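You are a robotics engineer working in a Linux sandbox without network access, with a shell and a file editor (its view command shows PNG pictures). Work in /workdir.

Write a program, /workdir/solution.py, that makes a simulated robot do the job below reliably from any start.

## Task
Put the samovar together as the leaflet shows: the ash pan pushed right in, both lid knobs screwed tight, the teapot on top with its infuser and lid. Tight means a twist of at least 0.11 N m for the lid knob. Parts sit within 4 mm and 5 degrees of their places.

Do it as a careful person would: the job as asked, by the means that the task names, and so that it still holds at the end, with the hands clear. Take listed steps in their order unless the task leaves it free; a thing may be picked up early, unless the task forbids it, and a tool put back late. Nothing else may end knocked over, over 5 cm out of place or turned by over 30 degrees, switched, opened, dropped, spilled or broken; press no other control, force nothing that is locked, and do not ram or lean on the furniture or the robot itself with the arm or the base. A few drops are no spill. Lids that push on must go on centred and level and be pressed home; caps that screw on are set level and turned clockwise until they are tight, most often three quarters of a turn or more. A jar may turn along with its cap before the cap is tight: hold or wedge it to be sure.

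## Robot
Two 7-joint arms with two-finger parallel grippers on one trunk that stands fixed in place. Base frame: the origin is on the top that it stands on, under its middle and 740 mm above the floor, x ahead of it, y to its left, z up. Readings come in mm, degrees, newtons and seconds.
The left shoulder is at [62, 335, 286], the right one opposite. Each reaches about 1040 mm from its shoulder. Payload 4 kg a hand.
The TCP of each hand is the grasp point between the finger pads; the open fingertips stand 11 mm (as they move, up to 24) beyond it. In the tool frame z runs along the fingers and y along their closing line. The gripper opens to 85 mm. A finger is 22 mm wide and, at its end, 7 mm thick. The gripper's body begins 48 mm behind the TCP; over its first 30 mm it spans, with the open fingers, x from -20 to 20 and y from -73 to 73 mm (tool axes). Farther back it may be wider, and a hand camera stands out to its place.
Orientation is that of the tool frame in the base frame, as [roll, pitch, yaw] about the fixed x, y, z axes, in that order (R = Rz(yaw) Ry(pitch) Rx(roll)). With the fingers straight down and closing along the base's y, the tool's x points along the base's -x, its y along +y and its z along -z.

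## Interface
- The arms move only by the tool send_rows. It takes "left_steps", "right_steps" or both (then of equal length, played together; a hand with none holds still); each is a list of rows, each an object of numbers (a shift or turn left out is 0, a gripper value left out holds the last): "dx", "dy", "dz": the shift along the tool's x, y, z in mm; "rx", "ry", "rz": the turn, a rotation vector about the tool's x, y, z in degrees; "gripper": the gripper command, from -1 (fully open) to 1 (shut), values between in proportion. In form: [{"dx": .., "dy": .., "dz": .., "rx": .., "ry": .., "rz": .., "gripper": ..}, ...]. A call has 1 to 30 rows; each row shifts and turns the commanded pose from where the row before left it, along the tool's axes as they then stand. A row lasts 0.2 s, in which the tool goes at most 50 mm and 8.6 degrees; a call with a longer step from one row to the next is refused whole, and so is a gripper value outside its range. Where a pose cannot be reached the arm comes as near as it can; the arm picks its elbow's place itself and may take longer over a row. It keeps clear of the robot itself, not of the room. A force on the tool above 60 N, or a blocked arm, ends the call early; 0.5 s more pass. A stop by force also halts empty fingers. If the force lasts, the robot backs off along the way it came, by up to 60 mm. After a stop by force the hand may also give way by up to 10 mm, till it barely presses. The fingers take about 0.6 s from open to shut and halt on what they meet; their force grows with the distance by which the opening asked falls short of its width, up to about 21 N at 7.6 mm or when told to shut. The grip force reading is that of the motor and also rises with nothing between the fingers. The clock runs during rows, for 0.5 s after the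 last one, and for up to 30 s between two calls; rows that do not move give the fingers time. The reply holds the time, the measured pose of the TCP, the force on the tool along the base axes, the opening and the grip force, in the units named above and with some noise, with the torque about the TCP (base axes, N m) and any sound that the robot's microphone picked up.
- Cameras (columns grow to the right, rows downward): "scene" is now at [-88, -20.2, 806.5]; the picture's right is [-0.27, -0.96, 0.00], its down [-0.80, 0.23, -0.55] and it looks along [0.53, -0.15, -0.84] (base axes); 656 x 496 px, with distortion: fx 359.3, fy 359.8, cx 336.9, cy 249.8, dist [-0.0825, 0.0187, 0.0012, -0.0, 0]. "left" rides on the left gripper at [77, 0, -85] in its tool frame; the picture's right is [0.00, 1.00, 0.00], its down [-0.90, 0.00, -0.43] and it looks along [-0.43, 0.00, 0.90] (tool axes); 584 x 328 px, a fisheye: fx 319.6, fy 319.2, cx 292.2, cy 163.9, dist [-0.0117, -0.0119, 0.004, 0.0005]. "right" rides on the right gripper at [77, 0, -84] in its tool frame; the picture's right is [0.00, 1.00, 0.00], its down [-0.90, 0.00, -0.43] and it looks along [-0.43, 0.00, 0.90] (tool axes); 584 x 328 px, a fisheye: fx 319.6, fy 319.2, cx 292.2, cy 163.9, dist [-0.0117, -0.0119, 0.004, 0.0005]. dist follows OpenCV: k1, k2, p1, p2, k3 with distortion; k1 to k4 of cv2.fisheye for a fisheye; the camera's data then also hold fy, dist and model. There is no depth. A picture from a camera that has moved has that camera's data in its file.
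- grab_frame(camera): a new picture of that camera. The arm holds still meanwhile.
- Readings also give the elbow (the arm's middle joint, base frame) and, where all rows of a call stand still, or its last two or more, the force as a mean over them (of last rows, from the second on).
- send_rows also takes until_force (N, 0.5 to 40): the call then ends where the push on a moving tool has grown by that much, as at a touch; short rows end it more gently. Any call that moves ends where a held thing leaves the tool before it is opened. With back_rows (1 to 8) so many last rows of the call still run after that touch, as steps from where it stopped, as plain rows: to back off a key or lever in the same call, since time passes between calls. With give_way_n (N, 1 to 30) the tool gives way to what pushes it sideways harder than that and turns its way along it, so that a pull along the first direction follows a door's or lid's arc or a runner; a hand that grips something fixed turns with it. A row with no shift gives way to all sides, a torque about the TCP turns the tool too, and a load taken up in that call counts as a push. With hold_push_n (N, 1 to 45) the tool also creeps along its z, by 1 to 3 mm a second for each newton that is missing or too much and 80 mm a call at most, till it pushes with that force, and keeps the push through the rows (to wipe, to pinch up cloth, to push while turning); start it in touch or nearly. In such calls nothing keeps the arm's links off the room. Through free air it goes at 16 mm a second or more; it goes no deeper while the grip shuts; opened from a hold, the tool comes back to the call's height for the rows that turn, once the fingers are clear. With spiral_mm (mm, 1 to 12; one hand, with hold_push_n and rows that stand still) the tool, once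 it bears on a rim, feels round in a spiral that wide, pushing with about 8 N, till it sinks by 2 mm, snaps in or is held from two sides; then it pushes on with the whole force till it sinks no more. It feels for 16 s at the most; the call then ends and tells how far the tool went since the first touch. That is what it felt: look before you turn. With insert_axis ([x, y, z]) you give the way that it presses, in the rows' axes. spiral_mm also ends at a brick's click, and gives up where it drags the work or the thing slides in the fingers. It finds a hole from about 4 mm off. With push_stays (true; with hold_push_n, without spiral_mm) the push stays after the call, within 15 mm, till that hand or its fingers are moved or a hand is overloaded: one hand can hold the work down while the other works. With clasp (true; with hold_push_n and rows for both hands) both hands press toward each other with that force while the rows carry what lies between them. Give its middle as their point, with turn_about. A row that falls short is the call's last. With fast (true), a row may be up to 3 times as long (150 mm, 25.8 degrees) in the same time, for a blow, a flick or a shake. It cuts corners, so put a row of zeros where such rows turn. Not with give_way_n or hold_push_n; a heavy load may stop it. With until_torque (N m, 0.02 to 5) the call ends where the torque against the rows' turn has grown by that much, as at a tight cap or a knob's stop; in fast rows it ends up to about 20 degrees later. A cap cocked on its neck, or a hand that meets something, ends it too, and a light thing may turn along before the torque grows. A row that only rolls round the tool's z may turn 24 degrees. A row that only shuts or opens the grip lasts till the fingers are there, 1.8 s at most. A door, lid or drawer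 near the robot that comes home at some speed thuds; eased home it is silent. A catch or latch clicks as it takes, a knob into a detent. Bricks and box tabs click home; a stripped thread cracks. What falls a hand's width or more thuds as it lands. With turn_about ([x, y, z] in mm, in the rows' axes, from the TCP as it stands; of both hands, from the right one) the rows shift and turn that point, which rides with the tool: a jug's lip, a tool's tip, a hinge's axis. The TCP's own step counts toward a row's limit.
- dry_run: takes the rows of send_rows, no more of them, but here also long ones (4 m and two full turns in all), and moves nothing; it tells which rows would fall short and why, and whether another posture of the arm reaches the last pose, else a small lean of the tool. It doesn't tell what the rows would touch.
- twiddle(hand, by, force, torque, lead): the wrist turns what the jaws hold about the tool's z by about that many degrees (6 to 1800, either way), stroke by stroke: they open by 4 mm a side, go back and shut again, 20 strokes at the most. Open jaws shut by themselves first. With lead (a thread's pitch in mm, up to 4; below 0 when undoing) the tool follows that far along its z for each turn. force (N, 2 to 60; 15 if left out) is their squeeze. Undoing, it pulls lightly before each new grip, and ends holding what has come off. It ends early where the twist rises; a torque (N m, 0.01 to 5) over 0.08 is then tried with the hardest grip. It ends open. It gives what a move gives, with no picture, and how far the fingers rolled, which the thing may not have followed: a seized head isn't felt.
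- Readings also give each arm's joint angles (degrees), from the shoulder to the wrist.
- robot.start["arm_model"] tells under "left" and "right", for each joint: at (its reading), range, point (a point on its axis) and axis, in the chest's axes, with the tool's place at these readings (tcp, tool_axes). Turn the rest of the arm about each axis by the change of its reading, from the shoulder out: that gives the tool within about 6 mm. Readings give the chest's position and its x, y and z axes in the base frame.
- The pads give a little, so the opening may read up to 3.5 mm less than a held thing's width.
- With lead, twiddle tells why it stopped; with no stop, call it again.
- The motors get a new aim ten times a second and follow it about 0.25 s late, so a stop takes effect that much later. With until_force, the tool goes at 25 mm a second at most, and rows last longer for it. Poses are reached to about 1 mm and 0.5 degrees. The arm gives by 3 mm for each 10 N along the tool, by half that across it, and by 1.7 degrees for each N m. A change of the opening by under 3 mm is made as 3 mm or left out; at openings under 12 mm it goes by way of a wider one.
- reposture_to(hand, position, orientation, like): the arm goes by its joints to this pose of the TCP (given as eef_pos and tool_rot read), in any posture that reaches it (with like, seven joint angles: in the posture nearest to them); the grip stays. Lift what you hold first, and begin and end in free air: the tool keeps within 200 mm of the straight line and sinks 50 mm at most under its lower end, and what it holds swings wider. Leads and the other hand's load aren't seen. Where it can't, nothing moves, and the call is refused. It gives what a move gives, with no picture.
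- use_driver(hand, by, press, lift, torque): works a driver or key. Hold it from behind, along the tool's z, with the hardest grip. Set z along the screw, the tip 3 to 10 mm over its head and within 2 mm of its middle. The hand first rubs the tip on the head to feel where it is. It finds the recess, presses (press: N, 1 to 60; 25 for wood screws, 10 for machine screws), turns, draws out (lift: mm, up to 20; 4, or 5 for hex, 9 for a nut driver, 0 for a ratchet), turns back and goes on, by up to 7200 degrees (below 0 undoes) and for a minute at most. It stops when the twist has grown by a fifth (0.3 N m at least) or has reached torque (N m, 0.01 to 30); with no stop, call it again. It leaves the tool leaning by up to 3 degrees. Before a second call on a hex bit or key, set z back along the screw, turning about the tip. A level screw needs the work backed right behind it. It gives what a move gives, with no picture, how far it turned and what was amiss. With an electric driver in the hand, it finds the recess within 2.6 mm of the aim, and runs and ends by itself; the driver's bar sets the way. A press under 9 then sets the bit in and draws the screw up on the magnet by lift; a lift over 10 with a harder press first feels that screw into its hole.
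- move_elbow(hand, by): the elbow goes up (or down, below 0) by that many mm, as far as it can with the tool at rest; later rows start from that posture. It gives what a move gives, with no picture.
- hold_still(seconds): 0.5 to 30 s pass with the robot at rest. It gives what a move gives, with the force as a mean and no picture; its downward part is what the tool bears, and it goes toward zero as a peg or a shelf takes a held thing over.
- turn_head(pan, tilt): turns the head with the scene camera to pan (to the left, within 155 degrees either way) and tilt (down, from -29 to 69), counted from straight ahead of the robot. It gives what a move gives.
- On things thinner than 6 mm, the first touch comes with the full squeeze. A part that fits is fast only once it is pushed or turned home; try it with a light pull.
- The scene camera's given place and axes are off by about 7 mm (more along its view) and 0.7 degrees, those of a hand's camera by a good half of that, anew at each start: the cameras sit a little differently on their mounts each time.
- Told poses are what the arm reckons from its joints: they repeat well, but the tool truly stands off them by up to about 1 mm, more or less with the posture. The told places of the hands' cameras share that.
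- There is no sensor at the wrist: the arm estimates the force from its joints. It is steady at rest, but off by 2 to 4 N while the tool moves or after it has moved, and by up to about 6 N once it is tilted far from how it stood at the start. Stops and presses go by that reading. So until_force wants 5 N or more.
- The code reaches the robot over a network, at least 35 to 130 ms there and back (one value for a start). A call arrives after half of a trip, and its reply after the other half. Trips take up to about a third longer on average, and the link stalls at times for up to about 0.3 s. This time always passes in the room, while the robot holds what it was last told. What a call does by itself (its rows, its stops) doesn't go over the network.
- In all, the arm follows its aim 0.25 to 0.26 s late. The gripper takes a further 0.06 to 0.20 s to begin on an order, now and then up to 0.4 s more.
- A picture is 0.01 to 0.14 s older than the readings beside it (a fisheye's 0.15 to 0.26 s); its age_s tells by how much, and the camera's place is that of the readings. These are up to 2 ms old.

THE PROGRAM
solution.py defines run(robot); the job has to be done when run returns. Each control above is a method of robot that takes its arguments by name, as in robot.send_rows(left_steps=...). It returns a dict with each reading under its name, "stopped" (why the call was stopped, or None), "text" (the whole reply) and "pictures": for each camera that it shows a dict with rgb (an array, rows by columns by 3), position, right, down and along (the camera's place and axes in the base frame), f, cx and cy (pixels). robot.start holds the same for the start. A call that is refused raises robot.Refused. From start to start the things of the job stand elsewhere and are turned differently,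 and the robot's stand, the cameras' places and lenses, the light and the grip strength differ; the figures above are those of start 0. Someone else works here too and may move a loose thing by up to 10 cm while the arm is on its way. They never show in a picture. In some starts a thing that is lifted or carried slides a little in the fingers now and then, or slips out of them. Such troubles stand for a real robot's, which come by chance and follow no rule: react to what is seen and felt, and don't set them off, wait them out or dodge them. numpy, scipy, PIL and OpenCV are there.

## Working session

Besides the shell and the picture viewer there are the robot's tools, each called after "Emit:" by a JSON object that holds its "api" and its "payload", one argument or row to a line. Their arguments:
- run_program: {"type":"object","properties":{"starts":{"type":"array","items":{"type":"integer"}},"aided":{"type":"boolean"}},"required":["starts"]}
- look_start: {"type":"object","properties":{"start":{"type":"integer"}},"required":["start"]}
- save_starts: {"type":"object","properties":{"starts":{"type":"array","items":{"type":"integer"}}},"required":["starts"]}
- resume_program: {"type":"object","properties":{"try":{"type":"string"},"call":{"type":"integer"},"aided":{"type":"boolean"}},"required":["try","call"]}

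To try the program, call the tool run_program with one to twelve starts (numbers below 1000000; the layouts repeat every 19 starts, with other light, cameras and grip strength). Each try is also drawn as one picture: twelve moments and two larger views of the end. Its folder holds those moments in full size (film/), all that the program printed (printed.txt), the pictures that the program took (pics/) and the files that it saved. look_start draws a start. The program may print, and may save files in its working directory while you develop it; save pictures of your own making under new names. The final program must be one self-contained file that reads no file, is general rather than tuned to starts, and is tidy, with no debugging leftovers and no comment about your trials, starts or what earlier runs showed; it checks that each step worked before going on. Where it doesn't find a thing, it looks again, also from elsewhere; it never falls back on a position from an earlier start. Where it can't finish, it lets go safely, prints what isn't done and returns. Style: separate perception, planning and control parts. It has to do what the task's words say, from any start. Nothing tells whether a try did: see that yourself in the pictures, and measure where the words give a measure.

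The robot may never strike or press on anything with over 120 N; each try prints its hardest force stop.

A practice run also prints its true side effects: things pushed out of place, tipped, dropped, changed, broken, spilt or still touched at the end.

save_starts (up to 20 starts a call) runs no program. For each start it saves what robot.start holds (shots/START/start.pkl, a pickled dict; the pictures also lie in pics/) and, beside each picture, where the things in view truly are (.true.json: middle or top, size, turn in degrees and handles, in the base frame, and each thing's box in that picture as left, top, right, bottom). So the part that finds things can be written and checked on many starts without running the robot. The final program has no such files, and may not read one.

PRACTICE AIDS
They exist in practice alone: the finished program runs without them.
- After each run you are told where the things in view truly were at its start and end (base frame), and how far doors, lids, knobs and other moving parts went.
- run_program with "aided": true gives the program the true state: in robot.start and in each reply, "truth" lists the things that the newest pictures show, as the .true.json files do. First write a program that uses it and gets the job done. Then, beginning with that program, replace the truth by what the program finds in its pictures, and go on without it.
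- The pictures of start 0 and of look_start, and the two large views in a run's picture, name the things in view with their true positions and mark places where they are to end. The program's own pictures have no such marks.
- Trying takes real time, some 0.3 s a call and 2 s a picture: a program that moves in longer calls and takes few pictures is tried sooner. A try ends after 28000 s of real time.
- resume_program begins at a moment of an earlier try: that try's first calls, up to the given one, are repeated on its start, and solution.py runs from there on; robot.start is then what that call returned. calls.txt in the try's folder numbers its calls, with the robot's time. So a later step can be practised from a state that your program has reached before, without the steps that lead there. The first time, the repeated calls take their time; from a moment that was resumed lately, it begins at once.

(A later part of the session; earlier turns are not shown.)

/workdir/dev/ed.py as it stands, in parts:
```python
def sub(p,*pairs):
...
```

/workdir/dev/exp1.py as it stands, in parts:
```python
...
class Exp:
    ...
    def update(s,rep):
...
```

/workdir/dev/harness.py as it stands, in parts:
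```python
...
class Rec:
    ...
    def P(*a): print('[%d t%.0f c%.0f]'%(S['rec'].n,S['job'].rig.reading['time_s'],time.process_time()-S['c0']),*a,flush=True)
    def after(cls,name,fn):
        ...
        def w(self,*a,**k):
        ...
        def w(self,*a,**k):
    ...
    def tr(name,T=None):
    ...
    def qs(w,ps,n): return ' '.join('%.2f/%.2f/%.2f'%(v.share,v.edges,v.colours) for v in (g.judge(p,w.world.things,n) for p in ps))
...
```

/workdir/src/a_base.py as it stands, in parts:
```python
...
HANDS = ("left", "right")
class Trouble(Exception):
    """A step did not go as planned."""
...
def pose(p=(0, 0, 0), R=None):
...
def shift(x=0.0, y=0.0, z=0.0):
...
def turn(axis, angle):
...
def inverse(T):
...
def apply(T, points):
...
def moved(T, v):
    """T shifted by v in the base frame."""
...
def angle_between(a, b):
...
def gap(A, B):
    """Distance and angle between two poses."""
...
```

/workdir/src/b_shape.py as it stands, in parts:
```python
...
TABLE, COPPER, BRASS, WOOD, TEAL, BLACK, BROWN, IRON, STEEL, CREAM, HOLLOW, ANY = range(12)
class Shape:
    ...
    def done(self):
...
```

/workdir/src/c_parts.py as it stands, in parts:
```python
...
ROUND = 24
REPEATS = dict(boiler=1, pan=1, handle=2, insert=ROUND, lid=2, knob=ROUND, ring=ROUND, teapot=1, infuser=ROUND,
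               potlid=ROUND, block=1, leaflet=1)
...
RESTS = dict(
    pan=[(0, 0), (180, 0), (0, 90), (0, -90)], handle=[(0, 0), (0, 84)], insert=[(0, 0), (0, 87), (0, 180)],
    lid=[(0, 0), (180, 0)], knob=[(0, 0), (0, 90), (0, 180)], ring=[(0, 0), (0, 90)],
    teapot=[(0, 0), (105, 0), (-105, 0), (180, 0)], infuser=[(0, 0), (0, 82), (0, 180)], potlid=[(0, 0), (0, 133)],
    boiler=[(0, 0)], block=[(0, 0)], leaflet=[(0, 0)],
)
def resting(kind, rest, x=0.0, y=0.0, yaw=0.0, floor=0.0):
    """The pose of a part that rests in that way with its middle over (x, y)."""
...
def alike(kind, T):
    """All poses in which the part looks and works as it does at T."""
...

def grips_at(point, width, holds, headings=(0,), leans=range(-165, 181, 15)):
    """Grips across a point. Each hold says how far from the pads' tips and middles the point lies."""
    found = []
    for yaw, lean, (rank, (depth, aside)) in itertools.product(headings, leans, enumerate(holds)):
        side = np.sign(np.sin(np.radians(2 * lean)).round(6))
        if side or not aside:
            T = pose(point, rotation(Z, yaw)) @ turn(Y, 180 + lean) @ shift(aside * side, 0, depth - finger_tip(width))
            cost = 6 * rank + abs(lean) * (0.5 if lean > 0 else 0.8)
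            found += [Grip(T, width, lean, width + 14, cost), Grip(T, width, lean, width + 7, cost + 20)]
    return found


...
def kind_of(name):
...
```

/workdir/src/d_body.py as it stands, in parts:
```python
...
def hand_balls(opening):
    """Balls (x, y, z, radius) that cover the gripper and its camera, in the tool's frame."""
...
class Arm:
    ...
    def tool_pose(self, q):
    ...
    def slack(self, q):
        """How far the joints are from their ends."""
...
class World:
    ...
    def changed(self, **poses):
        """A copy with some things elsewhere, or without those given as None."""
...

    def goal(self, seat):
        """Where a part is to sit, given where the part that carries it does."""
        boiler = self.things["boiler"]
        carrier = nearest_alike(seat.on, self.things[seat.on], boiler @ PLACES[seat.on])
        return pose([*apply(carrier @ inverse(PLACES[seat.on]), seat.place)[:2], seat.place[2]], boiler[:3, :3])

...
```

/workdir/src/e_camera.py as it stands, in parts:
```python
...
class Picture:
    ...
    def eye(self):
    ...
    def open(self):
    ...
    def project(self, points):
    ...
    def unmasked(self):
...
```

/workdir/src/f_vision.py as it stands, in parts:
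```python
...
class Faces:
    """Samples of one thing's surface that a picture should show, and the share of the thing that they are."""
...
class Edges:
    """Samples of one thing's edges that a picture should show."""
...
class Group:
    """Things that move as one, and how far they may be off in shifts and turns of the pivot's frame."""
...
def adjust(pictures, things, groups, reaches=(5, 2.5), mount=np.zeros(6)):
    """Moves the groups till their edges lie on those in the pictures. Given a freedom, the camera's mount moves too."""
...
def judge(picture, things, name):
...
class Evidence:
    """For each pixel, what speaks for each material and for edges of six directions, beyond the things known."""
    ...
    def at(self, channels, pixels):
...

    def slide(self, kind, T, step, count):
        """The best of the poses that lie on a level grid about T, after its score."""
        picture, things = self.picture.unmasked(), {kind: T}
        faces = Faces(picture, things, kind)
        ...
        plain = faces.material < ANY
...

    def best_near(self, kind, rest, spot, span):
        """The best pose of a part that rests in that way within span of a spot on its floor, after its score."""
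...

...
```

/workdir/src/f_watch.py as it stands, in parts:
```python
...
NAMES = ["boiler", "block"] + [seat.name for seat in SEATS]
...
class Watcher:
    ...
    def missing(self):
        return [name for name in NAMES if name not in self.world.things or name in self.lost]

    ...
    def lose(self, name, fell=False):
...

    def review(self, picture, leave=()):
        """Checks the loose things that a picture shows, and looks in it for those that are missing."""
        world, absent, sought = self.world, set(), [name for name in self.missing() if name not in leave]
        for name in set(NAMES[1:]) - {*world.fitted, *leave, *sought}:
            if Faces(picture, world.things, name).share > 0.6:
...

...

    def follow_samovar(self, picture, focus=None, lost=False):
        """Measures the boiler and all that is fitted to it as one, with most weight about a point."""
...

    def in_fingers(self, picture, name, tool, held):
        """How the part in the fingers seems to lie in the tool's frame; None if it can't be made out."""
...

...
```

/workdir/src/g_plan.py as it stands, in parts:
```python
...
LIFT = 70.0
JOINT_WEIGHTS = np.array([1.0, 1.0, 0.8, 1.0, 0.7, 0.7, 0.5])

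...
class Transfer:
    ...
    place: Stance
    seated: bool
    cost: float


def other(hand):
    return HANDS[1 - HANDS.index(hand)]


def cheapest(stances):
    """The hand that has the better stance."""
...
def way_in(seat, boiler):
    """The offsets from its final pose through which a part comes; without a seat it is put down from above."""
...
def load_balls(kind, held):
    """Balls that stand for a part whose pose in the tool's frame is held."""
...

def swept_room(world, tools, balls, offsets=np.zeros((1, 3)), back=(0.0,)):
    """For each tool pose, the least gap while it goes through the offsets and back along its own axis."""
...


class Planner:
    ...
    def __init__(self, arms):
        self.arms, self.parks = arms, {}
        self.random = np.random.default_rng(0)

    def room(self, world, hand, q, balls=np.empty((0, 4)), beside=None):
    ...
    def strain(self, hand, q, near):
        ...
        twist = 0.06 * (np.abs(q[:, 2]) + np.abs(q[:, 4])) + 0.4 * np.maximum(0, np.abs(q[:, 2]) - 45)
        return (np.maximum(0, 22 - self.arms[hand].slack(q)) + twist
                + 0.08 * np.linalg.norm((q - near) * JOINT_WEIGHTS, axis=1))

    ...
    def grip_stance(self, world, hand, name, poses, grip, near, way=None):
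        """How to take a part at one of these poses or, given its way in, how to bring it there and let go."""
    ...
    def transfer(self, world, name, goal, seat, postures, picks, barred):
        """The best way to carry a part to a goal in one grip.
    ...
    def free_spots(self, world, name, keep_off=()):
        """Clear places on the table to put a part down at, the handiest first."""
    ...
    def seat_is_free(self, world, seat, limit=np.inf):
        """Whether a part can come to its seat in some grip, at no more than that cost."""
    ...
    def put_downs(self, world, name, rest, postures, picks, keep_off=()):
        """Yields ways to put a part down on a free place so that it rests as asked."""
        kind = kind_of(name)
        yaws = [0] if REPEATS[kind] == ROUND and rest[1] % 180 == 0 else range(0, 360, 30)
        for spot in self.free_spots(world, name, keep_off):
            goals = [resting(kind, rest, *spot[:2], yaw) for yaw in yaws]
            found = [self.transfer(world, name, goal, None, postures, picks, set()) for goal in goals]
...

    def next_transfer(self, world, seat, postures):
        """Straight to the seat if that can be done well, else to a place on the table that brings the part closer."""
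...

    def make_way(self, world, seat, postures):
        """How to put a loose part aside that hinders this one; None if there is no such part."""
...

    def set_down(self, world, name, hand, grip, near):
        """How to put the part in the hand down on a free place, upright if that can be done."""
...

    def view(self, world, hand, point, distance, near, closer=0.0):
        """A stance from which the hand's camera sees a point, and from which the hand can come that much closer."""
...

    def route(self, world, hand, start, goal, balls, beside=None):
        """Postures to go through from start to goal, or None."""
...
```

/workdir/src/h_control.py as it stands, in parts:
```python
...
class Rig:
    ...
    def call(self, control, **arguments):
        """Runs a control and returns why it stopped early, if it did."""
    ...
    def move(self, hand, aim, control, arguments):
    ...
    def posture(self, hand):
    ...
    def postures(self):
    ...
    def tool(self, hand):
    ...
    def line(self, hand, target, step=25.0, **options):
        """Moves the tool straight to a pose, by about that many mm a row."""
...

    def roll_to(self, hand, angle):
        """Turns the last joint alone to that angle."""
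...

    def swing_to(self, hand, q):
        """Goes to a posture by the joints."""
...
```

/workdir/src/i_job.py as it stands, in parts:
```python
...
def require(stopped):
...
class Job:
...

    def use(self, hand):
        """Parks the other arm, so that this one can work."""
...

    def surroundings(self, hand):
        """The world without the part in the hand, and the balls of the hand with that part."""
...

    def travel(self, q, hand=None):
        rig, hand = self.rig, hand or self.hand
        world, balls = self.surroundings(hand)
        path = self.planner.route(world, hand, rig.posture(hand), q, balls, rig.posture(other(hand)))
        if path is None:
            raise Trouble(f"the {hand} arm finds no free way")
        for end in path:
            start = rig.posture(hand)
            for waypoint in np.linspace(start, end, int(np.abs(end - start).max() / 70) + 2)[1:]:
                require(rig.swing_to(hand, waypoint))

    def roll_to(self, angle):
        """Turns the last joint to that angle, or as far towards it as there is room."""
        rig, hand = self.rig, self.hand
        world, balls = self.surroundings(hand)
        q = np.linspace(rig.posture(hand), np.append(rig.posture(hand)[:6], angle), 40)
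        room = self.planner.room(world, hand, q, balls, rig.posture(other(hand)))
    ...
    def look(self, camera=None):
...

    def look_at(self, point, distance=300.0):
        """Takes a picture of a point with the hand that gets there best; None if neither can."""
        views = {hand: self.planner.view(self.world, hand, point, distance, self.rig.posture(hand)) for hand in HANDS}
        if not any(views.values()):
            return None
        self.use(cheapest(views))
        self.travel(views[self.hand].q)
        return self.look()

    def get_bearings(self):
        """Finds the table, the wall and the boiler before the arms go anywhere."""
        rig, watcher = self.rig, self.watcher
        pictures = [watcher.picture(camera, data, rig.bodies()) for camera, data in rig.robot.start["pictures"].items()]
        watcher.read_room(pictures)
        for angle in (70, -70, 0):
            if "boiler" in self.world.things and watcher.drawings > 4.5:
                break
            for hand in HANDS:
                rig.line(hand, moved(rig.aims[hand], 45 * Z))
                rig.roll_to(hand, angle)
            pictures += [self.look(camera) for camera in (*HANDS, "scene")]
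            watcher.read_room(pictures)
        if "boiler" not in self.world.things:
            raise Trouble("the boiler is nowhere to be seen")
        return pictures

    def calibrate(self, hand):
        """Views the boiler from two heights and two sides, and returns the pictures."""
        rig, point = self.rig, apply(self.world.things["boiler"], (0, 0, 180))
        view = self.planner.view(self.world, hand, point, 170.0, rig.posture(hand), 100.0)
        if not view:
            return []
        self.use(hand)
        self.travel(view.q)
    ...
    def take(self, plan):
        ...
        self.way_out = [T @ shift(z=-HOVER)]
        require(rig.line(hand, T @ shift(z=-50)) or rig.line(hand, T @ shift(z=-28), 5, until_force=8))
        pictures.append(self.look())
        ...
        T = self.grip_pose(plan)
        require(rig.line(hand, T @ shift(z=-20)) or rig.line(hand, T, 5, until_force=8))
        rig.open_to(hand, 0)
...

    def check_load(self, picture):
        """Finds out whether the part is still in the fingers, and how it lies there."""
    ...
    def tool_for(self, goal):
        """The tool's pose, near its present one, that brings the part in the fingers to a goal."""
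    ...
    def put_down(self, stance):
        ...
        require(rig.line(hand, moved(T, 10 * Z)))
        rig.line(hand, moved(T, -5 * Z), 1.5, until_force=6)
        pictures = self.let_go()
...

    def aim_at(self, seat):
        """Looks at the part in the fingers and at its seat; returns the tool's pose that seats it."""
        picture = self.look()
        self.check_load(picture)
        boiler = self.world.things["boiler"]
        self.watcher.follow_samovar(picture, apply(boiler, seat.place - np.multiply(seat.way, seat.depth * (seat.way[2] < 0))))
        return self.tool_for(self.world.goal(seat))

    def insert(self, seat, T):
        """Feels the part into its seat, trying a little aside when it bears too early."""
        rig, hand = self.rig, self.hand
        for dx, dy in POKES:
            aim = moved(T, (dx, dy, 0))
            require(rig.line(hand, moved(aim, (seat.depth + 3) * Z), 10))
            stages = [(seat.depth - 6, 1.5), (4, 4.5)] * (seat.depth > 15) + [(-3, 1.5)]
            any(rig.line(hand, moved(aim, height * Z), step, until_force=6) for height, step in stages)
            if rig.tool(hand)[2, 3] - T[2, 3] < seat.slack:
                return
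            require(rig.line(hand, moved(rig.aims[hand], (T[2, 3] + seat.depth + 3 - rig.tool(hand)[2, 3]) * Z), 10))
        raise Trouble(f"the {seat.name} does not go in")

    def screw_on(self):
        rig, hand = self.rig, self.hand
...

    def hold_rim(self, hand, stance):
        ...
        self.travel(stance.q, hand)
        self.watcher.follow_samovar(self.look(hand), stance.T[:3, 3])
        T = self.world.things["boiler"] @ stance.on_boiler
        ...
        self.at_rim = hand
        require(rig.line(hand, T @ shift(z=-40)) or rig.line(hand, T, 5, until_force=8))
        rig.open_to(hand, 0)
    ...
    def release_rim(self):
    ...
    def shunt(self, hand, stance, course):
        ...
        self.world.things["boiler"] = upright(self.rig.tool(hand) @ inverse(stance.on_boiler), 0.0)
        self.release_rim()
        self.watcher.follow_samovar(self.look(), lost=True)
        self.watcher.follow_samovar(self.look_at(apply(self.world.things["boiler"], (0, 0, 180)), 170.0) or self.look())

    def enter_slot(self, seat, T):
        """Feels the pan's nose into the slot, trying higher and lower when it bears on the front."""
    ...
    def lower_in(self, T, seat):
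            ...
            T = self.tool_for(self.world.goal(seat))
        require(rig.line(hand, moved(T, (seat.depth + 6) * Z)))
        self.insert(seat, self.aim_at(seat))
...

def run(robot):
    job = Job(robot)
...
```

View /workdir/runs/018_start11/film.png

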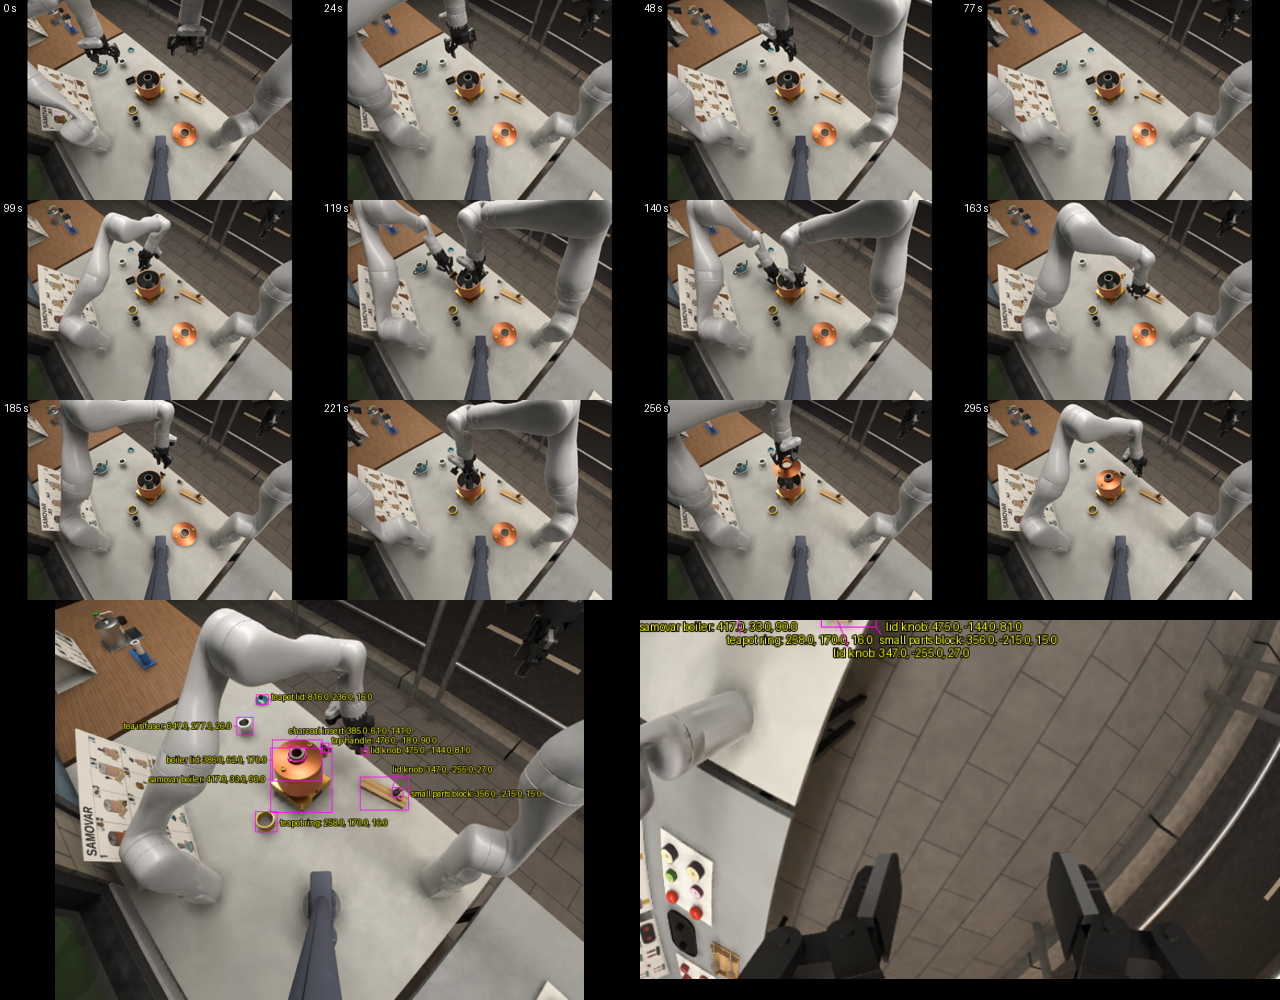

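```bash
cd /workdir && cat > /tmp/e.py <<'E'
from ed import sub
def cut(f,a,b,new):
    s=open('src/'+f).read();i=s.index(a);j=s.index(b,i);open('src/'+f,'w').write(s[:i]+new+s[j:])
cut('f_vision.py','    def slide(','    def best_near(','''    def slide_group(self, things, step, count):
        """The best of the shifts of these things that lie on a level grid, after its score."""
        picture, samples = self.picture.unmasked(), []
        for name in things:
            faces = Faces(picture, things, name)
            edges, plain = Edges(picture, things, name, 1.5 * faces.step), faces.material < ANY
            samples += [(faces.points[plain], faces.material[plain], np.full(plain.sum(), faces.step ** 2)),
                        (edges.points, ANY + edges.direction, 5 * edges.worth * faces.step)]
        points, channels, weights = map(np.concatenate, zip(*samples))
        offsets = step * np.mgrid[-count:count + 1, -count:count + 1].reshape(2, -1).T
        pixels = picture.project(points)
        rates = np.array([(picture.project(points + axis) - pixels).ravel() for axis in (X, Y)])
        scores = self.at(channels, pixels + (offsets @ rates).reshape(len(offsets), -1, 2)) @ weights
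        return scores.max(), np.append(offsets[scores.argmax()], 0)

    def slide(self, kind, T, step, count):
        """The best of the poses that lie on a level grid about T, after its score."""
        score, offset = self.slide_group({kind: T}, step, count)
        return score, moved(T, offset)

''')
cut('f_watch.py','    def follow_samovar(','    def in_fingers(','''    def fit_samovar(self, picture, world, focus=None):
        """The things of a world with its samovar laid on the picture, and how well that lies there."""
        names, boiler = list(world.samovar()), world.things["boiler"]
        things = adjust([picture], world.things, [Group(names, boiler, (5, 5, 0, 0, 0, 3))], (7, 3))
        if focus is not None:
            things = adjust([picture], things, [Group(names, pose(focus), (0.7, 0.7, 0, 0, 0, 0.2), 45.0)], (2,))
        return things, judge(picture, things, "lid" if "lid" in names else "boiler")

    def follow_samovar(self, picture, focus=None):
        """Measures the boiler and all that is fitted to it as one, with most weight about a point."""
        world = self.world
        if Faces(picture, world.things, "lid" if "lid" in world.fitted else "boiler").share > 0.1:
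            things, verdict = self.fit_samovar(picture, world, focus)
            if verdict.quality < 0.35:
                self.lose("boiler")
                raise Trouble("the samovar is not where it was")
            world.things.update(things)

    def sight_samovar(self, picture):
        """Looks for the samovar near where it was, and tells whether it was found."""
        world, T = self.world, self.world.things["boiler"]
        evidence = Evidence(picture, world.changed(**dict.fromkeys(world.samovar())))
        for yaws, step, count in ([0], 10, 14), (range(-48, 49, 8), 3, 6), (range(-6, 7, 2), 1.5, 3):
            tries = [(*evidence.slide_group(world.samovar(T @ turn(Z, yaw)), step, count), yaw) for yaw in yaws]
            _, offset, yaw = max(tries, key=lambda found: found[0])
            T = moved(T @ turn(Z, yaw), offset)
        things, verdict = self.fit_samovar(picture, world.changed(**world.samovar(T)))
        if verdict.found:
            world.things.update(things)
        return verdict.found

''')
sub('f_watch.py',('''    def review(self, picture, leave=()):
        """Checks the loose things that a picture shows, and looks in it for those that are missing."""
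        world, absent, sought = self.world, set(), [name for name in self.missing() if name not in leave]
        for name in set(NAMES[1:]) - {*world.fitted, *leave, *sought}:''','''    def review(self, picture):
        """Checks the loose things that a picture shows, and looks in it for those that are missing."""
        world, absent, sought = self.world, set(), self.missing()
        if Faces(picture, {"boiler": world.things["boiler"]}, "boiler").share > 0.6:
            things, verdict = self.fit_samovar(picture, world)
            if verdict.share > 0.4 and (verdict.quality < 0.25 or gap(things["boiler"], world.things["boiler"])[0] > 12):
                self.lose("boiler")
                raise Trouble("the samovar is not where it was")
        for name in set(NAMES[1:]) - {*world.fitted, *sought}:'''),
('return [name for name in NAMES if name not in self.world.things or name in self.lost]','return [name for name in NAMES[1:] if name not in self.world.things or name in self.lost]'))
sub('d_body.py',('''    def goal(self, seat):''','''    def samovar(self, boiler=None):
        """The poses of the boiler and of all that is fitted to it, if need be for another pose of the boiler."""
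        change = np.eye(4) if boiler is None else boiler @ inverse(self.things["boiler"])
        return {name: change @ self.things[name] for name in ("boiler", *self.fitted)}

    def goal(self, seat):'''))
cut('g_plan.py','    def next_transfer(','    def make_way(','''    def has_routes(self, world, plan, start):
        """Whether the arm can get to a transfer's part, and on with it."""
        name, hand, grip = plan.name, plan.hand, plan.grip
        return (self.route(world, hand, start, plan.pick.q, hand_balls(grip.spread)) is not None and
                self.route(world.changed(**{name: None}), hand, plan.pick.path[-1], plan.place.q, laden_balls(name, grip)) is not None)

    def series(self, world, seat, postures, rests, barred):
        """The first of the safest series of transfers that ends on the seat, and the risk of that series.

        On its way the part may be put down to rest in the given ways, from the last of them to the first.
        """
        name, picks = seat.name, {}
        best, risk = self.transfer(world, name, world.goal(seat), seat, postures, picks, barred), np.inf
        if best and self.has_routes(world, best, postures[best.hand]):
            risk = best.risk
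        for i, rest in enumerate(rests):
            firsts = itertools.islice(self.put_downs(world, name, rest, postures, picks), 24)
            while risk > EASY[kind_of(name) == "pan"] + REGRIP * (i + 1) and (first := next(firsts, None)):
                if first.risk + REGRIP < risk:
                    there = world.changed(**{name: first.place.T @ inverse(first.grip.T)})
                    total = max(first.risk, self.series(there, seat, self.parks, rests[:min(i, 1)], barred)[1]) + REGRIP
                    if total < risk and self.has_routes(world, first, postures[first.hand]):
                        best, risk = first, total
        return best if risk < np.inf else None, risk

    def next_transfer(self, world, seat, postures):
        """Straight to the seat if that can be done well, else to a place on the table that brings the part closer."""
        if not self.seat_is_free(world, seat):
            return None
        kind, tilt = kind_of(seat.name), angle_between(world.things[seat.name][:3, 2], Z)
        rests = [rest for rest in RESTS[kind] if angle_between(resting(kind, rest)[:3, 2], Z) < tilt + 20]
        return self.series(world, seat, postures, rests, set())[0]

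''')
cut('g_plan.py','    def set_down(','    def view(','''    def set_down(self, world, name, hand, grip, start):
        """How to put the part in the hand down on a free place, upright if that is easily done."""
        kind, spots, best = kind_of(name), self.free_spots(world, name), None
        for rest, spot in itertools.product(RESTS[kind], spots):
            goals = [alike(kind, resting(kind, rest, *spot[:2], yaw)) for yaw in yaws_for(kind, rest)]
            found = [self.grip_stance(world, hand, name, poses, grip, start, way_in(None, None)) for poses in goals]
            stance = min(filter(None, [best, *found]), key=lambda each: each.cost, default=None)
            if stance is not best and self.route(world.changed(**{name: None}), hand, start, stance.q, laden_balls(name, grip)) is not None:
                best = stance
            if best and best.cost < 35:
                break
        return best

''')
sub('g_plan.py',('''JOINT_WEIGHTS =''','''EASY = 42.0, 52.0  # the risk up to which a transfer is good enough, and one of the pan
REGRIP = 15.0  # the risk of putting a part down and taking it anew
JOINT_WEIGHTS ='''),
('''    seated: bool
    cost: float
''','''    seated: bool
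    cost: float

    @property
    def risk(self):
        return self.cost - lean_cost(self.grip.lean)
'''),
('''def swept_room(''','''def laden_balls(name, grip):
    return np.vstack([hand_balls(grip.width), load_balls(kind_of(name), inverse(grip.T))])


def yaws_for(kind, rest):
    return [0] if REPEATS[kind] == ROUND and rest[1] % 180 == 0 else range(0, 360, 30)


def swept_room('''),
('''        yaws = [0] if REPEATS[kind] == ROUND and rest[1] % 180 == 0 else range(0, 360, 30)
''',''),('yaw) for yaw in yaws]','yaw) for yaw in yaws_for(kind, rest)]'),
('''        self.random = np.random.default_rng(0)
''','''        self.shunned = {hand: np.empty((0, 7)) for hand in HANDS}  # postures that the arms failed to get to
        self.random = np.random.default_rng(0)
'''),
('''        return (np.maximum(0, 22 - self.arms[hand].slack(q)) + twist
                + 0.08 * np.linalg.norm((q - near) * JOINT_WEIGHTS, axis=1))''','''        shunned = 40 * (cdist(q, self.shunned[hand], "chebyshev") < 20).sum(1)
        return np.maximum(0, 22 - self.arms[hand].slack(q)) + twist + shunned + 0.08 * np.linalg.norm((q - near) * JOINT_WEIGHTS, axis=1)'''))
sub('c_parts.py',('''def grips_at(''','''def lean_cost(lean):
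    return abs(lean) * (0.5 if lean > 0 else 0.8)


def grips_at('''),('6 * rank + abs(lean) * (0.5 if lean > 0 else 0.8)','6 * rank + lean_cost(lean)'))
sub('h_control.py',('''    def roll_to(''','''    def feel(self, hand, target, step=5.0, force=8.0, near=0.0):
        """Moves towards a pose till the tool bears on something. Unless that is near the pose, it tries once more."""
        last = None
        for _ in range(4):
            stopped, here = self.line(hand, target, step, until_force=force), self.tool(hand)
            if not stopped or gap(here, target)[0] < near or (last is not None and gap(last, here)[0] < 1.5):
                break
            last = here
        return stopped

    def roll_to('''))
cut('i_job.py','    def use(','    def surroundings(','''    def park(self, hand):
        rig, q = self.rig, self.planner.parks[hand]
        if gap(rig.tool(hand), rig.arms[hand].tool_pose(q))[0] > 30:
            if "boiler" in self.watcher.lost and rig.tool(hand)[2, 3] < ABOVE_ALL:
                rig.feel(hand, moved(rig.aims[hand], (ABOVE_ALL - rig.tool(hand)[2, 3]) * Z), force=12)
            self.travel(q, hand)

    def use(self, hand):
        """Parks the other arm, so that this one can work."""
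        self.park(other(hand))
        self.hand = hand

''')
cut('i_job.py','    def travel(','    def roll_to(','''    def travel(self, q, hand=None):
        rig, hand = self.rig, hand or self.hand
        world, balls = self.surroundings(hand)
        path = self.planner.route(world, hand, rig.posture(hand), q, balls, rig.posture(other(hand)))
        try:
            if path is None:
                raise Trouble(f"the {hand} arm finds no free way")
            for end in path:
                start = rig.posture(hand)
                for waypoint in np.linspace(start, end, int(np.abs(end - start).max() / 70) + 2)[1:]:
                    require(rig.swing_to(hand, waypoint))
        except Trouble:
            self.planner.shunned[hand] = np.vstack([self.planner.shunned[hand], q])
            raise

''')
cut('i_job.py','    def look_at(','    def get_bearings(','''    def look_at(self, point, distance=300.0):
        """Takes a picture of a point with the empty hand that gets there best; None if there is no such hand."""
        views = {hand: not (self.load and hand == self.hand) and self.planner.view(self.world, hand, point, distance, q)
                 for hand, q in self.rig.postures().items()}
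        if not any(views.values()):
            return None
        hand = cheapest(views)
        self.park(other(hand))
        self.travel(views[hand].q, hand)
        return self.look(hand)

    def watch_samovar(self, hand, focus):
        """Measures the samovar with a hand's camera, again if it seems to be on the move."""
        for _ in range(3):
            before, picture = self.world.things["boiler"], self.look(hand)
            if self.load and hand == self.hand:
                self.check_load(picture)
            self.watcher.follow_samovar(picture, focus)
            if gap(before, self.world.things["boiler"])[0] < 4:
                break
            self.rig.call("hold_still", seconds=1.0)

    def find_samovar(self):
        """Finds the samovar after it has moved, first from afar and then from above."""
        for hand in (other(self.hand), self.hand):
            self.park(hand)
        from_afar = self.watcher.sight_samovar(self.look("scene"))
        picture = self.look_at(apply(self.world.things["boiler"], (0, 0, 180)), 220.0)
        if not (self.watcher.sight_samovar(picture) if picture else from_afar):
            raise Trouble("the samovar is nowhere to be seen")
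        self.watcher.lost.discard("boiler")

''')
cut('i_job.py','    def aim_at(','    def screw_on(','''    def aim_at(self, seat):
        """Looks at the part in the fingers and at its seat; returns the tool's pose that seats it."""
        mouth = seat.place - np.multiply(seat.way, seat.depth * (seat.way[2] < 0))
        self.watch_samovar(self.hand, apply(self.world.things["boiler"], mouth))
        return self.tool_for(self.world.goal(seat))

    def insert(self, seat, T):
        """Feels the part into its seat, trying a little aside when it bears too early."""
        rig, hand = self.rig, self.hand
        for dx, dy in POKES:
            aim = moved(T, (dx, dy, 0))
            stages = [(seat.depth + 3, 4)] + [(seat.depth - 6, 1.5), (4, 4.5)] * (seat.depth > 15) + [(-5, 1.5)]
            any(rig.feel(hand, moved(aim, height * Z), step, 6, seat.slack - height) for height, step in stages)
            if rig.tool(hand)[2, 3] - T[2, 3] < seat.slack:
                return
            require(rig.line(hand, moved(rig.aims[hand], max(3, T[2, 3] + seat.depth + 3 - rig.tool(hand)[2, 3]) * Z), 10))
        raise Trouble(f"the {seat.name} does not go in")

''')
sub('i_job.py',('''POKES =''','''ABOVE_ALL = 360.0  # a height at which the tool clears everything on the table
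POKES ='''),
('self.watcher.follow_samovar(self.look(hand), stance.T[:3, 3])','self.watch_samovar(hand, stance.T[:3, 3])'),
('require(rig.line(hand, T @ shift(z=-40)) or rig.line(hand, T, 5, until_force=8))','require(rig.line(hand, T @ shift(z=-45)) or rig.feel(hand, T))'),
('rig.line(hand, T @ shift(z=-28), 5, until_force=8))','rig.feel(hand, T @ shift(z=-28)))'),
('require(rig.line(hand, T @ shift(z=-20)) or rig.line(hand, T, 5, until_force=8))','require(rig.line(hand, T @ shift(z=-20)) or rig.feel(hand, T))'),
('rig.line(hand, moved(T, -5 * Z), 1.5, until_force=6)','rig.feel(hand, moved(T, -6 * Z), 1.5, 6, 10)'),
('''        self.watcher.follow_samovar(self.look(), lost=True)
        self.watcher.follow_samovar(self.look_at(apply(self.world.things["boiler"], (0, 0, 180)), 170.0) or self.look())
''','''        self.watcher.lose("boiler")
'''),
('require(rig.line(hand, moved(T, (seat.depth + 6) * Z)))','require(rig.feel(hand, moved(T, (seat.depth + 6) * Z)))'),
('''        self.release_rim()
        if self.load:
''','''        self.release_rim()
        if "boiler" in self.watcher.lost:
            self.find_samovar()
        if self.load:
'''))
sub('/workdir/dev/harness.py',("    def run(robot):","""    after(W,'sight_samovar',lambda w,r,p:P('  sight samovar',p.camera,r,qs(w,[p],'lid' if 'lid' in w.world.fitted else 'boiler'),tr('boiler')))
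    def run(robot):"""))
open('dev/ed.py','a').write('''def cut(f,a,b,new):
    p='/workdir/src/'+f;s=open(p).read();i=s.index(a);j=s.index(b,i);open(p,'w').write(s[:i]+new+s[j:])
''')
E
PYTHONPATH=dev python3 /tmp/e.py && python3 dev/build.py dev "restore('/workdir/runs/018_start11/state153.pkl')"; ls runs/018_start11; grep -n "^ *15[2-4]" runs/018_start11/calls.txt | cut -c1-150
```

```text
2403 lines
calls.txt
film
film.png
pics
printed.txt
rec.pkl
solution.py
state122.pkl
state153.pkl
state25.pkl
state62.pkl
state92.pkl
152:152 268.1 s send_rows
153:153 268.2 s grab_frame
154:154 268.6 s grab_frame
```

Emit:
{"api": "resume_program", "payload": {
  "try": "018_start11",
  "call": 153,
  "aided": true
}}

```text
start 11: the program ran to its end; ended at 752 s after 317 calls; force stops 0; side effects: none; picture: runs/019_start11/film.png
truly, at the start (base frame, mm): samovar boiler middle [421.0, 38.0, 90.0], turned 139.0 degrees; ash pan middle [504.0, 187.0, 14.0], turned 28.0 degrees; tap handle middle [335.0, -107.0, 24.0], turned 172.0 degrees; charcoal insert middle [172.0, 135.0, 51.0], turned 79.0 degrees; boiler lid middle [106.0, -140.0, 16.0], turned 112.0 degrees; teapot ring middle [258.0, 170.0, 16.0], turned -177.0 degrees; enamel teapot middle [598.0, 431.0, 36.0], turned 139.0 degrees; tea infuser middle [647.0, 277.0, 26.0], turned 170.0 degrees; teapot lid middle [816.0, 236.0, 16.0], turned -3.0 degrees; lid knob middle [347.0, -255.0, 27.0], turned -54.0 degrees; lid knob middle [475.0, -145.0, 11.0], turned -115.0 degrees; samovar leaflet middle [274.0, 537.0, 133.0], turned 26.0 degrees; small parts block middle [356.0, -215.0, 15.0], turned 57.0 degrees
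truly, at the end (base frame, mm): samovar boiler middle [418.0, 32.0, 90.0], turned 139.0 degrees; tap handle middle [476.0, -18.0, 90.0], turned 139.0 degrees; charcoal insert middle [385.0, 61.0, 141.0], turned 52.0 degrees; boiler lid middle [384.0, 60.0, 170.0], turned 138.0 degrees; teapot ring middle [258.0, 170.0, 16.0], turned -177.0 degrees; enamel teapot middle [598.0, 431.0, 36.0], turned 139.0 degrees; tea infuser middle [647.0, 277.0, 26.0], turned 170.0 degrees; teapot lid middle [816.0, 236.0, 16.0], turned -3.0 degrees; lid knob middle [347.0, -255.0, 27.0], turned -54.0 degrees; lid knob middle [425.0, 23.0, 192.0], turned -68.0 degrees; small parts block middle [356.0, -215.0, 15.0], turned 57.0 degrees
  ] px 0.27 0.89/0.87/0.83 op 22.1 <knob 1 est-true [-0.2 -0.3 -0.1] yaw - tilt 0.3/0>
[294 t654 c26]   samovar moved [ 2.08 -0.01 -0.17] 0.79/0.87/0.91 <boiler est-true [-2.4  2.3  0. ] yaw -0.1 tilt 0.0/0>
[297 t658 c26]     send left at [425.1  24.9 232. ] err [-0.1 -0.3 -0.1] F [0.1 0.  2. ] op 22.1   
[298 t658 c26]   in fingers knob 1 [-0.15 -0.13  0.61  0.08  1.02 -0.  ] px 0.57 0.88/0.71/0.78 op 22.1 <knob 1 est-true [ 0.2 -0.1  0.5] yaw - tilt 0.2/0>
[298 t658 c27]   samovar moved [ 0.2  -0.59  0.02] 0.73/0.86/0.91 <boiler est-true [-2.2  2.9  0. ] yaw -0.1 tilt 0.0/0>
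[299 t660 c27]     send left at [425.3  25.8 228.6] err [-0.2  0.  -0.5] F [ 0.  -0.6  2.5] op 22.1   
[300 t662 c27]     send left at [425.3  25.6 218. ] err [-0.2 -0.2  8.9] F [ 0.4 -0.2  4.5] op 22.1  stopped in row 11 (left hand): the force on the tool changed by as muc 
[300 t662 c27]   inserted knob 1 short 3.9
[301 t726 c27]     twiddle [425.3  25.3 214.5] [  8.  38. -55.  87.  32.  71. 132.] {'stopped': None, 'time_s': 726.2, 'fingers rolled': 1030.0, 'strokes': 6}
[302 t740 c27]     twiddle [424.4  23.2 214.1] [  9.  37. -52.  87.  30.  70. 123.] {'stopped': 'the twist at the wrist rose to the torque asked for', 'time_s': 739.9, 'fingers rolled': 32.0, 'strokes': 2}
[307 t744 c27]   samovar moved [-0.57  2.42  0.59] 0.78/0.90/0.93 <boiler est-true [-3.1  1.   0. ] yaw 0.5 tilt 0.0/0>
[307 t744 c27]   inspect knob 1 True off [-0.65  0.44  0.49  0.28  0.15  0.  ] 1.00/0.81/0.75 1.00/0.84/0.72 <knob 1 est-true [-0.   0.3 -0.9] yaw - tilt 0.3/0>
[307 t744 c27] STATE knob 2
knob 2: there is no way to bring the knob 2 to its seat
[308 t744 c28] STATE knob 2
knob 2: there is no way to bring the knob 2 to its seat
[309 t744 c29] STATE knob 2
knob 2: there is no way to bring the knob 2 to its seat
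[310 t744 c29] STATE knob 2
knob 2: there is no way to bring the knob 2 to its seat
[311 t744 c30] STATE knob 2
knob 2: there is no way to bring the knob 2 to its seat
[312 t744 c31] STATE knob 2
knob 2: there is no way to bring the knob 2 to its seat
[313 t744 c31] STATE knob 2
knob 2: there is no way to bring the knob 2 to its seat
[314 t744 c32] STATE knob 2
knob 2: there is no way to bring the knob 2 to its seat
[315 t744 c33] STATE knob 2
knob 2: there is no way to bring the knob 2 to its seat
[316 t744 c34] STATE knob 2
knob 2: there is no way to bring the knob 2 to its seat
the knob 2 could not be fitted
Not done: knob 2, ring, teapot, infuser, potlid
[317 t744 c34] END real 1266 s
```

```bash
cd /workdir && cut -c1-185 runs/019_start11/printed.txt | head -75
```

```text
[0 t268 c0] STATE knob 1
[1 t268 c15] TAKE knob 1 left table [ 256. -100.] lean 90 w 21.4 cost 59 [  48.   54.   -0.   59.    0.   67. -114.] [ 65.  36.  -0.  98.   0.  46. -65.]
[9 t302 c15]     send left at [ 477.5 -139.    56.1] err [ 0.4  0.7 -0.2] F [ 0.1 -0.8  2.1] op 35.5   
[10 t302 c15]   measure knob 1 [ 474.8 -144.4   10.3] 1.00/0.89/0.97 1.00/0.90/0.96 <knob 1 est-true [-0.2  0.6 -0.7] yaw - tilt 90.5/90>
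[12 t305 c15]     send left at [ 477.5 -139.4   27.8] err [ 0.3 -0.2 -0.3] F [0.  0.2 2.4] op 35.5   
[14 t306 c16]   in fingers knob 1 [ 0.62 -0.14 -1.12  0.01  0.51  0.1 ] px 0.42 0.89/0.91/0.95 op 22.1 <knob 1 est-true [ 0.2  0.4 -0.7] yaw - tilt 90.5/90>
[18 t312 c16]   in fingers knob 1 [ 0.94  0.18 -1.06 -0.01  0.55  0.27] px 0.70 0.90/0.95/0.94 op 22.1 <knob 1 est-true [-0.   0.2 -1. ] yaw - tilt 89.8/89>
[20 t316 c16]     send left at [255.3 -99.8  28.1] err [-0.1  0.2  5.8] F [ 0.2 -0.9  3.1] op 22.1  stopped in row 10 (left hand): the force on the tool changed by as muc 
[25 t320 c16]   measure knob 1 [250.9 -96.6  11.1] 1.00/0.85/0.98 1.00/0.89/0.97 <knob 1 est-true [0.9 0.4 0.1] yaw - tilt 90.0/90>
[25 t320 c16] STATE knob 1
[26 t320 c17] TAKE knob 1 left table [ 266. -100.] lean 45 w 21.4 cost 48 [ 42.  64.   0.  59. -28.  94. -34.] [ 40.  58. -12.  70. -22.  85. 140.]
[31 t327 c17]     send left at [285.4 -96.9  47.1] err [-0.1  0.1  0.1] F [1.9 0.6 2.4] op 35.2   
[32 t327 c17]   measure knob 1 [250.8 -96.7  11.3] 1.00/0.84/0.96 1.00/0.81/0.98 <knob 1 est-true [0.8 0.3 0.3] yaw - tilt 89.5/90>
[34 t330 c17]     send left at [265.6 -96.3  27. ] err [ 0.2  0.4 -0.5] F [1.5 0.9 2.9] op 35.2   
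[36 t331 c17]   in fingers knob 1 [-0.47  0.04  1.37  0.01 -0.52  0.02] px 0.79 0.87/0.56/0.98 op 21.6 <knob 1 est-true [1.8 0.3 0.3] yaw - tilt 89.5/90>
[42 t345 c17]   in fingers knob 1 [-0.79 -0.14  1.81  0.11 -0.22  0.08] px 0.28 0.88/0.88/0.98 op 21.6 <knob 1 est-true [0.2 0.4 1.4] yaw - tilt 0.1/1>
[44 t349 c17]     send left at [265.9 -99.7  32.6] err [0.3 0.3 7.9] F [ 0.3 -0.2  4.2] op 21.6  stopped in row 9 (left hand): the force on the tool changed by as much 
[49 t352 c17]   measure knob 1 [ 249.8 -100.4   16.4] 1.00/0.80/0.98 1.00/0.88/0.97 <knob 1 est-true [-0.2 -0.4 -0.6] yaw - tilt 0.0/0>
[49 t352 c17] STATE knob 1
[50 t352 c18] TAKE knob 1 left seat lean 0 w 21.4 cost 8 [ 66.  34.  -0.  98.   0.  48. 144.] [ 40.  25.   0.  84.  -0.  70. 152.]
[55 t360 c18]     send left at [250.  -99.6  68. ] err [-0.   0.2  0.2] F [ 0.6 -1.1  2.5] op 35.2   
[56 t360 c18]   measure knob 1 [249.8 -99.9  16.4] 1.00/0.88/0.95 1.00/0.80/0.96 <knob 1 est-true [-0.2  0.1 -0.6] yaw - tilt 0.0/0>
[58 t362 c18]     send left at [249.8 -99.8  39.2] err [-0.   0.1 -0.6] F [ 1.3 -0.9  2.6] op 35.2   
[60 t363 c18]   in fingers knob 1 [-0.78 -0.03  0.32 -0.03 -1.35  0.  ] px 1.17 0.88/0.66/0.93 op 22.1 <knob 1 est-true [-0.   0.4 -0.6] yaw - tilt 0.1/0>
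[65 t370 c18]   in fingers knob 1 [-0.04 -0.36 -0.74  0.05  0.47 -0.  ] px 0.87 0.89/0.86/0.80 op 22.1 <knob 1 est-true [-0.6  0.7 -0.2] yaw - tilt 0.3/0>
[65 t370 c18]   samovar moved [ 0.35  0.23 -0.43] 0.76/0.92/0.94 <boiler est-true [-0.8  1.  -0. ] yaw -0.8 tilt 0.0/0>
[68 t388 c18]     send left at [425.4  24.7 232.1] err [-0.4  0.  -0.5] F [-0.2 -0.1  2.6] op 22.1   
[69 t388 c19]   in fingers knob 1 [  5.42  -0.14  -6.57  -0.14 -18.19  -0.05] px 3.97 0.85/0.68/0.81 op 22.1 <knob 1 est-true [-0.6  0.7 -0.9] yaw - tilt 0.1/0>
[69 t388 c19]   samovar moved [-0.15 -0.51  0.33] 0.73/0.82/0.93 <boiler est-true [-0.2  1.5 -0. ] yaw -0.4 tilt 0.0/0>
[70 t390 c19]     send left at [429.1  17.5 224.8] err [-0.4  0.1  4. ] F [1.5 0.4 1.6] op 22.1  stopped in row 4 (left hand): the force on the tool changed by as much 
[71 t391 c19]     send left at [429.5  16.5 221.8] err [-0.  -0.9  1. ] F [-0.2 -1.4  2. ] op 22.1   
[72 t392 c19]     send left at [430.   16.5 219.2] err [ 0.5 -0.9 18.4] F [ 0.6 -0.8  3.7] op 22.1  stopped in row 4 (left hand): the force on the tool changed by as much 
[73 t394 c19]     send left at [430.   16.5 219.2] err [ 0.5 -0.9 18.4] F [ 0.1 -0.8  3.2] op 22.1  stopped in row 4 (left hand): the force on the tool changed by as much 
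[75 t396 c19]     send left at [430.   16.8 221.5] err [-0.8 -0.6  0.7] F [ 0.4 -2.5  1.9] op 22.1   
[76 t398 c19]     send left at [430.3  16.9 219.4] err [-0.5 -0.5 18.6] F [ 0.2 -4.4  1.7] op 22.1  stopped in row 5 (left hand): the force on the tool changed by as much 
[77 t399 c19]     send left at [430.3  16.9 219.4] err [-0.5 -0.5 18.6] F [ 0.  -4.1  1.4] op 22.1  stopped in row 4 (left hand): the force on the tool changed by as much 
[79 t401 c19]     send left at [430.4  17.9 221.9] err [2.2 0.5 1.1] F [ 3.7 -4.4  2.8] op 22.1   
[80 t402 c19]     send left at [430.2  17.8 219.3] err [ 2.   0.4 18.5] F [ 1.8 -1.4  1.5] op 22.1  stopped in row 6 (left hand): the force on the tool changed by as much 
[81 t404 c19]     send left at [430.   17.6 219.3] err [ 1.8  0.2 18.5] F [ 3.  -0.6  0.6] op 22.1  stopped in row 5 (left hand): the force on the tool changed by as much 
[83 t406 c19]     send left at [429.7  17.3 221.6] err [-0.5 -1.2  0.8] F [ 3.9 -3.5  1.3] op 22.1   
[84 t407 c19]     send left at [429.9  17.2 219.4] err [-0.3 -1.3 18.6] F [ 2.5 -3.   2.1] op 22.1  stopped in row 5 (left hand): the force on the tool changed by as much 
[85 t409 c19]     send left at [429.9  17.3 219.4] err [-0.3 -1.2 18.6] F [ 3.  -3.2  0.6] op 22.1  stopped in row 4 (left hand): the force on the tool changed by as much 
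[87 t410 c19]     send left at [430.   17.5 221.3] err [1.1 1.3 0.5] F [ 5.5 -4.   0.6] op 22.1   
[88 t412 c19]     send left at [429.7  17.5 219.2] err [ 0.8  1.3 18.4] F [ 3.6 -0.9  1.8] op 22.1  stopped in row 4 (left hand): the force on the tool changed by as much 
[89 t413 c19]     send left at [429.7  17.4 219.2] err [ 0.8  1.2 18.4] F [ 3.5 -1.9  2.2] op 22.1  stopped in row 5 (left hand): the force on the tool changed by as much 
[91 t415 c19]     send left at [428.9  17.6 221.3] err [ 0.  -0.9  0.5] F [ 7.7 -5.4  1.7] op 22.1   
[92 t417 c19]     send left at [428.7  17.7 219.2] err [-0.2 -0.8 18.4] F [ 4.2 -3.4  0.7] op 22.1  stopped in row 6 (left hand): the force on the tool changed by as much 
[93 t418 c19]     send left at [427.8  19.  218.2] err [-1.1  0.5 17.4] F [ 0.   0.  -1.5] op 21.6  stopped in row 4 (left hand): the force on the tool changed by as much 
[94 t420 c19]     send left at [426.7  19.3 217.6] err [-2.2  0.8 16.8] F [0.6 0.6 1.6] op 21.6  stopped in row 5 (left hand): the force on the tool changed by as much 
[96 t422 c19]     send left at [429.3  17.8 219. ] err [-0.9  1.6 -1.8] F [-0.4  1.9 -0.7] op 21.6   
[97 t423 c19]     send left at [429.7  17.9 217.6] err [-0.5  1.7 16.8] F [-2.2  2.4  2.7] op 21.6  stopped in row 5 (left hand): the force on the tool changed by as much 
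[98 t424 c19]     send left at [429.7  18.  217.5] err [-0.5  1.8 16.7] F [-2.2  2.4  2.9] op 21.6  stopped in row 4 (left hand): the force on the tool changed by as much 
[100 t426 c19]     send left at [429.6  17.3 221.2] err [-2.5 -0.1  0.4] F [-4.   4.3  1.9] op 21.6   
[101 t428 c19]     send left at [429.9  17.4 217.7] err [-2.2  0.  16.9] F [-2.3  1.9  2.8] op 21.6  stopped in row 6 (left hand): the force on the tool changed by as much 
[102 t429 c19]     send left at [429.9  17.6 217.7] err [-2.2  0.2 16.9] F [-4.3  3.2  3.7] op 21.6  stopped in row 3 (left hand): the force on the tool changed by as much 
[104 t431 c19]     send left at [429.   16.7 220.2] err [ 2.1 -0.7 -0.6] F [-0.6  2.   1.8] op 21.6   
[105 t432 c19]     send left at [429.3  16.7 217.8] err [ 2.4 -0.7 17. ] F [-0.1 -0.3  1.9] op 21.6  stopped in row 5 (left hand): the force on the tool changed by as much 
[106 t434 c19]     send left at [429.   16.6 217.7] err [ 2.1 -0.8 16.9] F [-0.4  0.   1.3] op 21.6  stopped in row 4 (left hand): the force on the tool changed by as much 
[108 t435 c19]     send left at [431.6  18.3 221.5] err [ 0.8 -1.3  0.7] F [-0.2 -0.5  1.8] op 21.6   
[109 t437 c19]     send left at [431.5  18.8 218.1] err [ 0.7 -0.8 17.3] F [-0.3  0.6  2.1] op 21.6  stopped in row 5 (left hand): the force on the tool changed by as much 
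[110 t439 c19]     send left at [431.4  18.8 218.1] err [ 0.6 -0.8 17.3] F [-0.8  0.   2.6] op 21.6  stopped in row 4 (left hand): the force on the tool changed by as much 
[112 t440 c19]     send left at [428.7  15.5 220.4] err [ 0.5  0.4 -0.4] F [1.  1.6 1.8] op 21.6   
[113 t442 c19]     send left at [428.1  15.3 218.2] err [-0.1  0.2 17.4] F [ 1.3 -0.3  2. ] op 21.6  stopped in row 5 (left hand): the force on the tool changed by as much 
[114 t444 c19]     send left at [428.1  15.3 218.2] err [-0.1  0.2 17.4] F [ 1.  -0.3  2.5] op 21.6  stopped in row 4 (left hand): the force on the tool changed by as much 
[116 t445 c19]     send left at [428.1  19.1 220.9] err [-0.1 -0.5  0.1] F [ 0.3 -2.7  1.6] op 21.6   
[117 t447 c19]     send left at [428.4  19.  218.2] err [ 0.2 -0.6 17.4] F [ 0.8 -0.5  2.5] op 21.6  stopped in row 5 (left hand): the force on the tool changed by as much 
[118 t448 c19]     send left at [428.4  18.9 218.2] err [ 0.2 -0.7 17.4] F [ 0.3 -0.9  3. ] op 21.6  stopped in row 4 (left hand): the force on the tool changed by as much 
[120 t450 c19]     send left at [430.5  16.1 220. ] err [-0.3  1.  -0.8] F [-1.   1.1  3.6] op 21.6   
[121 t452 c19]     send left at [430.4  16.2 218.3] err [-0.4  1.1 17.5] F [0.4 0.  2.8] op 21.6  stopped in row 5 (left hand): the force on the tool changed by as much 
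[122 t453 c19]     send left at [430.4  15.9 218.3] err [-0.4  0.8 17.5] F [-1.1 -0.4  2.3] op 21.6  stopped in row 3 (left hand): the force on the tool changed by as much 
knob 1: the knob 1 does not go in
[127 t463 c19]   in fingers knob 1 [-0.12  0.02  1.07  0.13 -9.26 -0.03] px 2.30 0.88/0.85/0.98 op 21.6 <knob 1 est-true [ 0.3  1.4 -0.4] yaw - tilt 16.8/6>
[129 t467 c19]     send left at [ 249.  -102.8   40.4] err [-0.2 -0.   5.4] F [-0.1 -1.   1.6] op 21.6  stopped in row 11 (left hand): the force on the tool changed by as muc 
[134 t470 c19]   measure knob 1 [ 249.7 -100.7   16.4] 1.00/0.73/0.98 1.00/0.88/0.97 <knob 1 est-true [-0.3  1.3 -0.6] yaw - tilt 0.0/0>
[134 t470 c19] STATE knob 1
```

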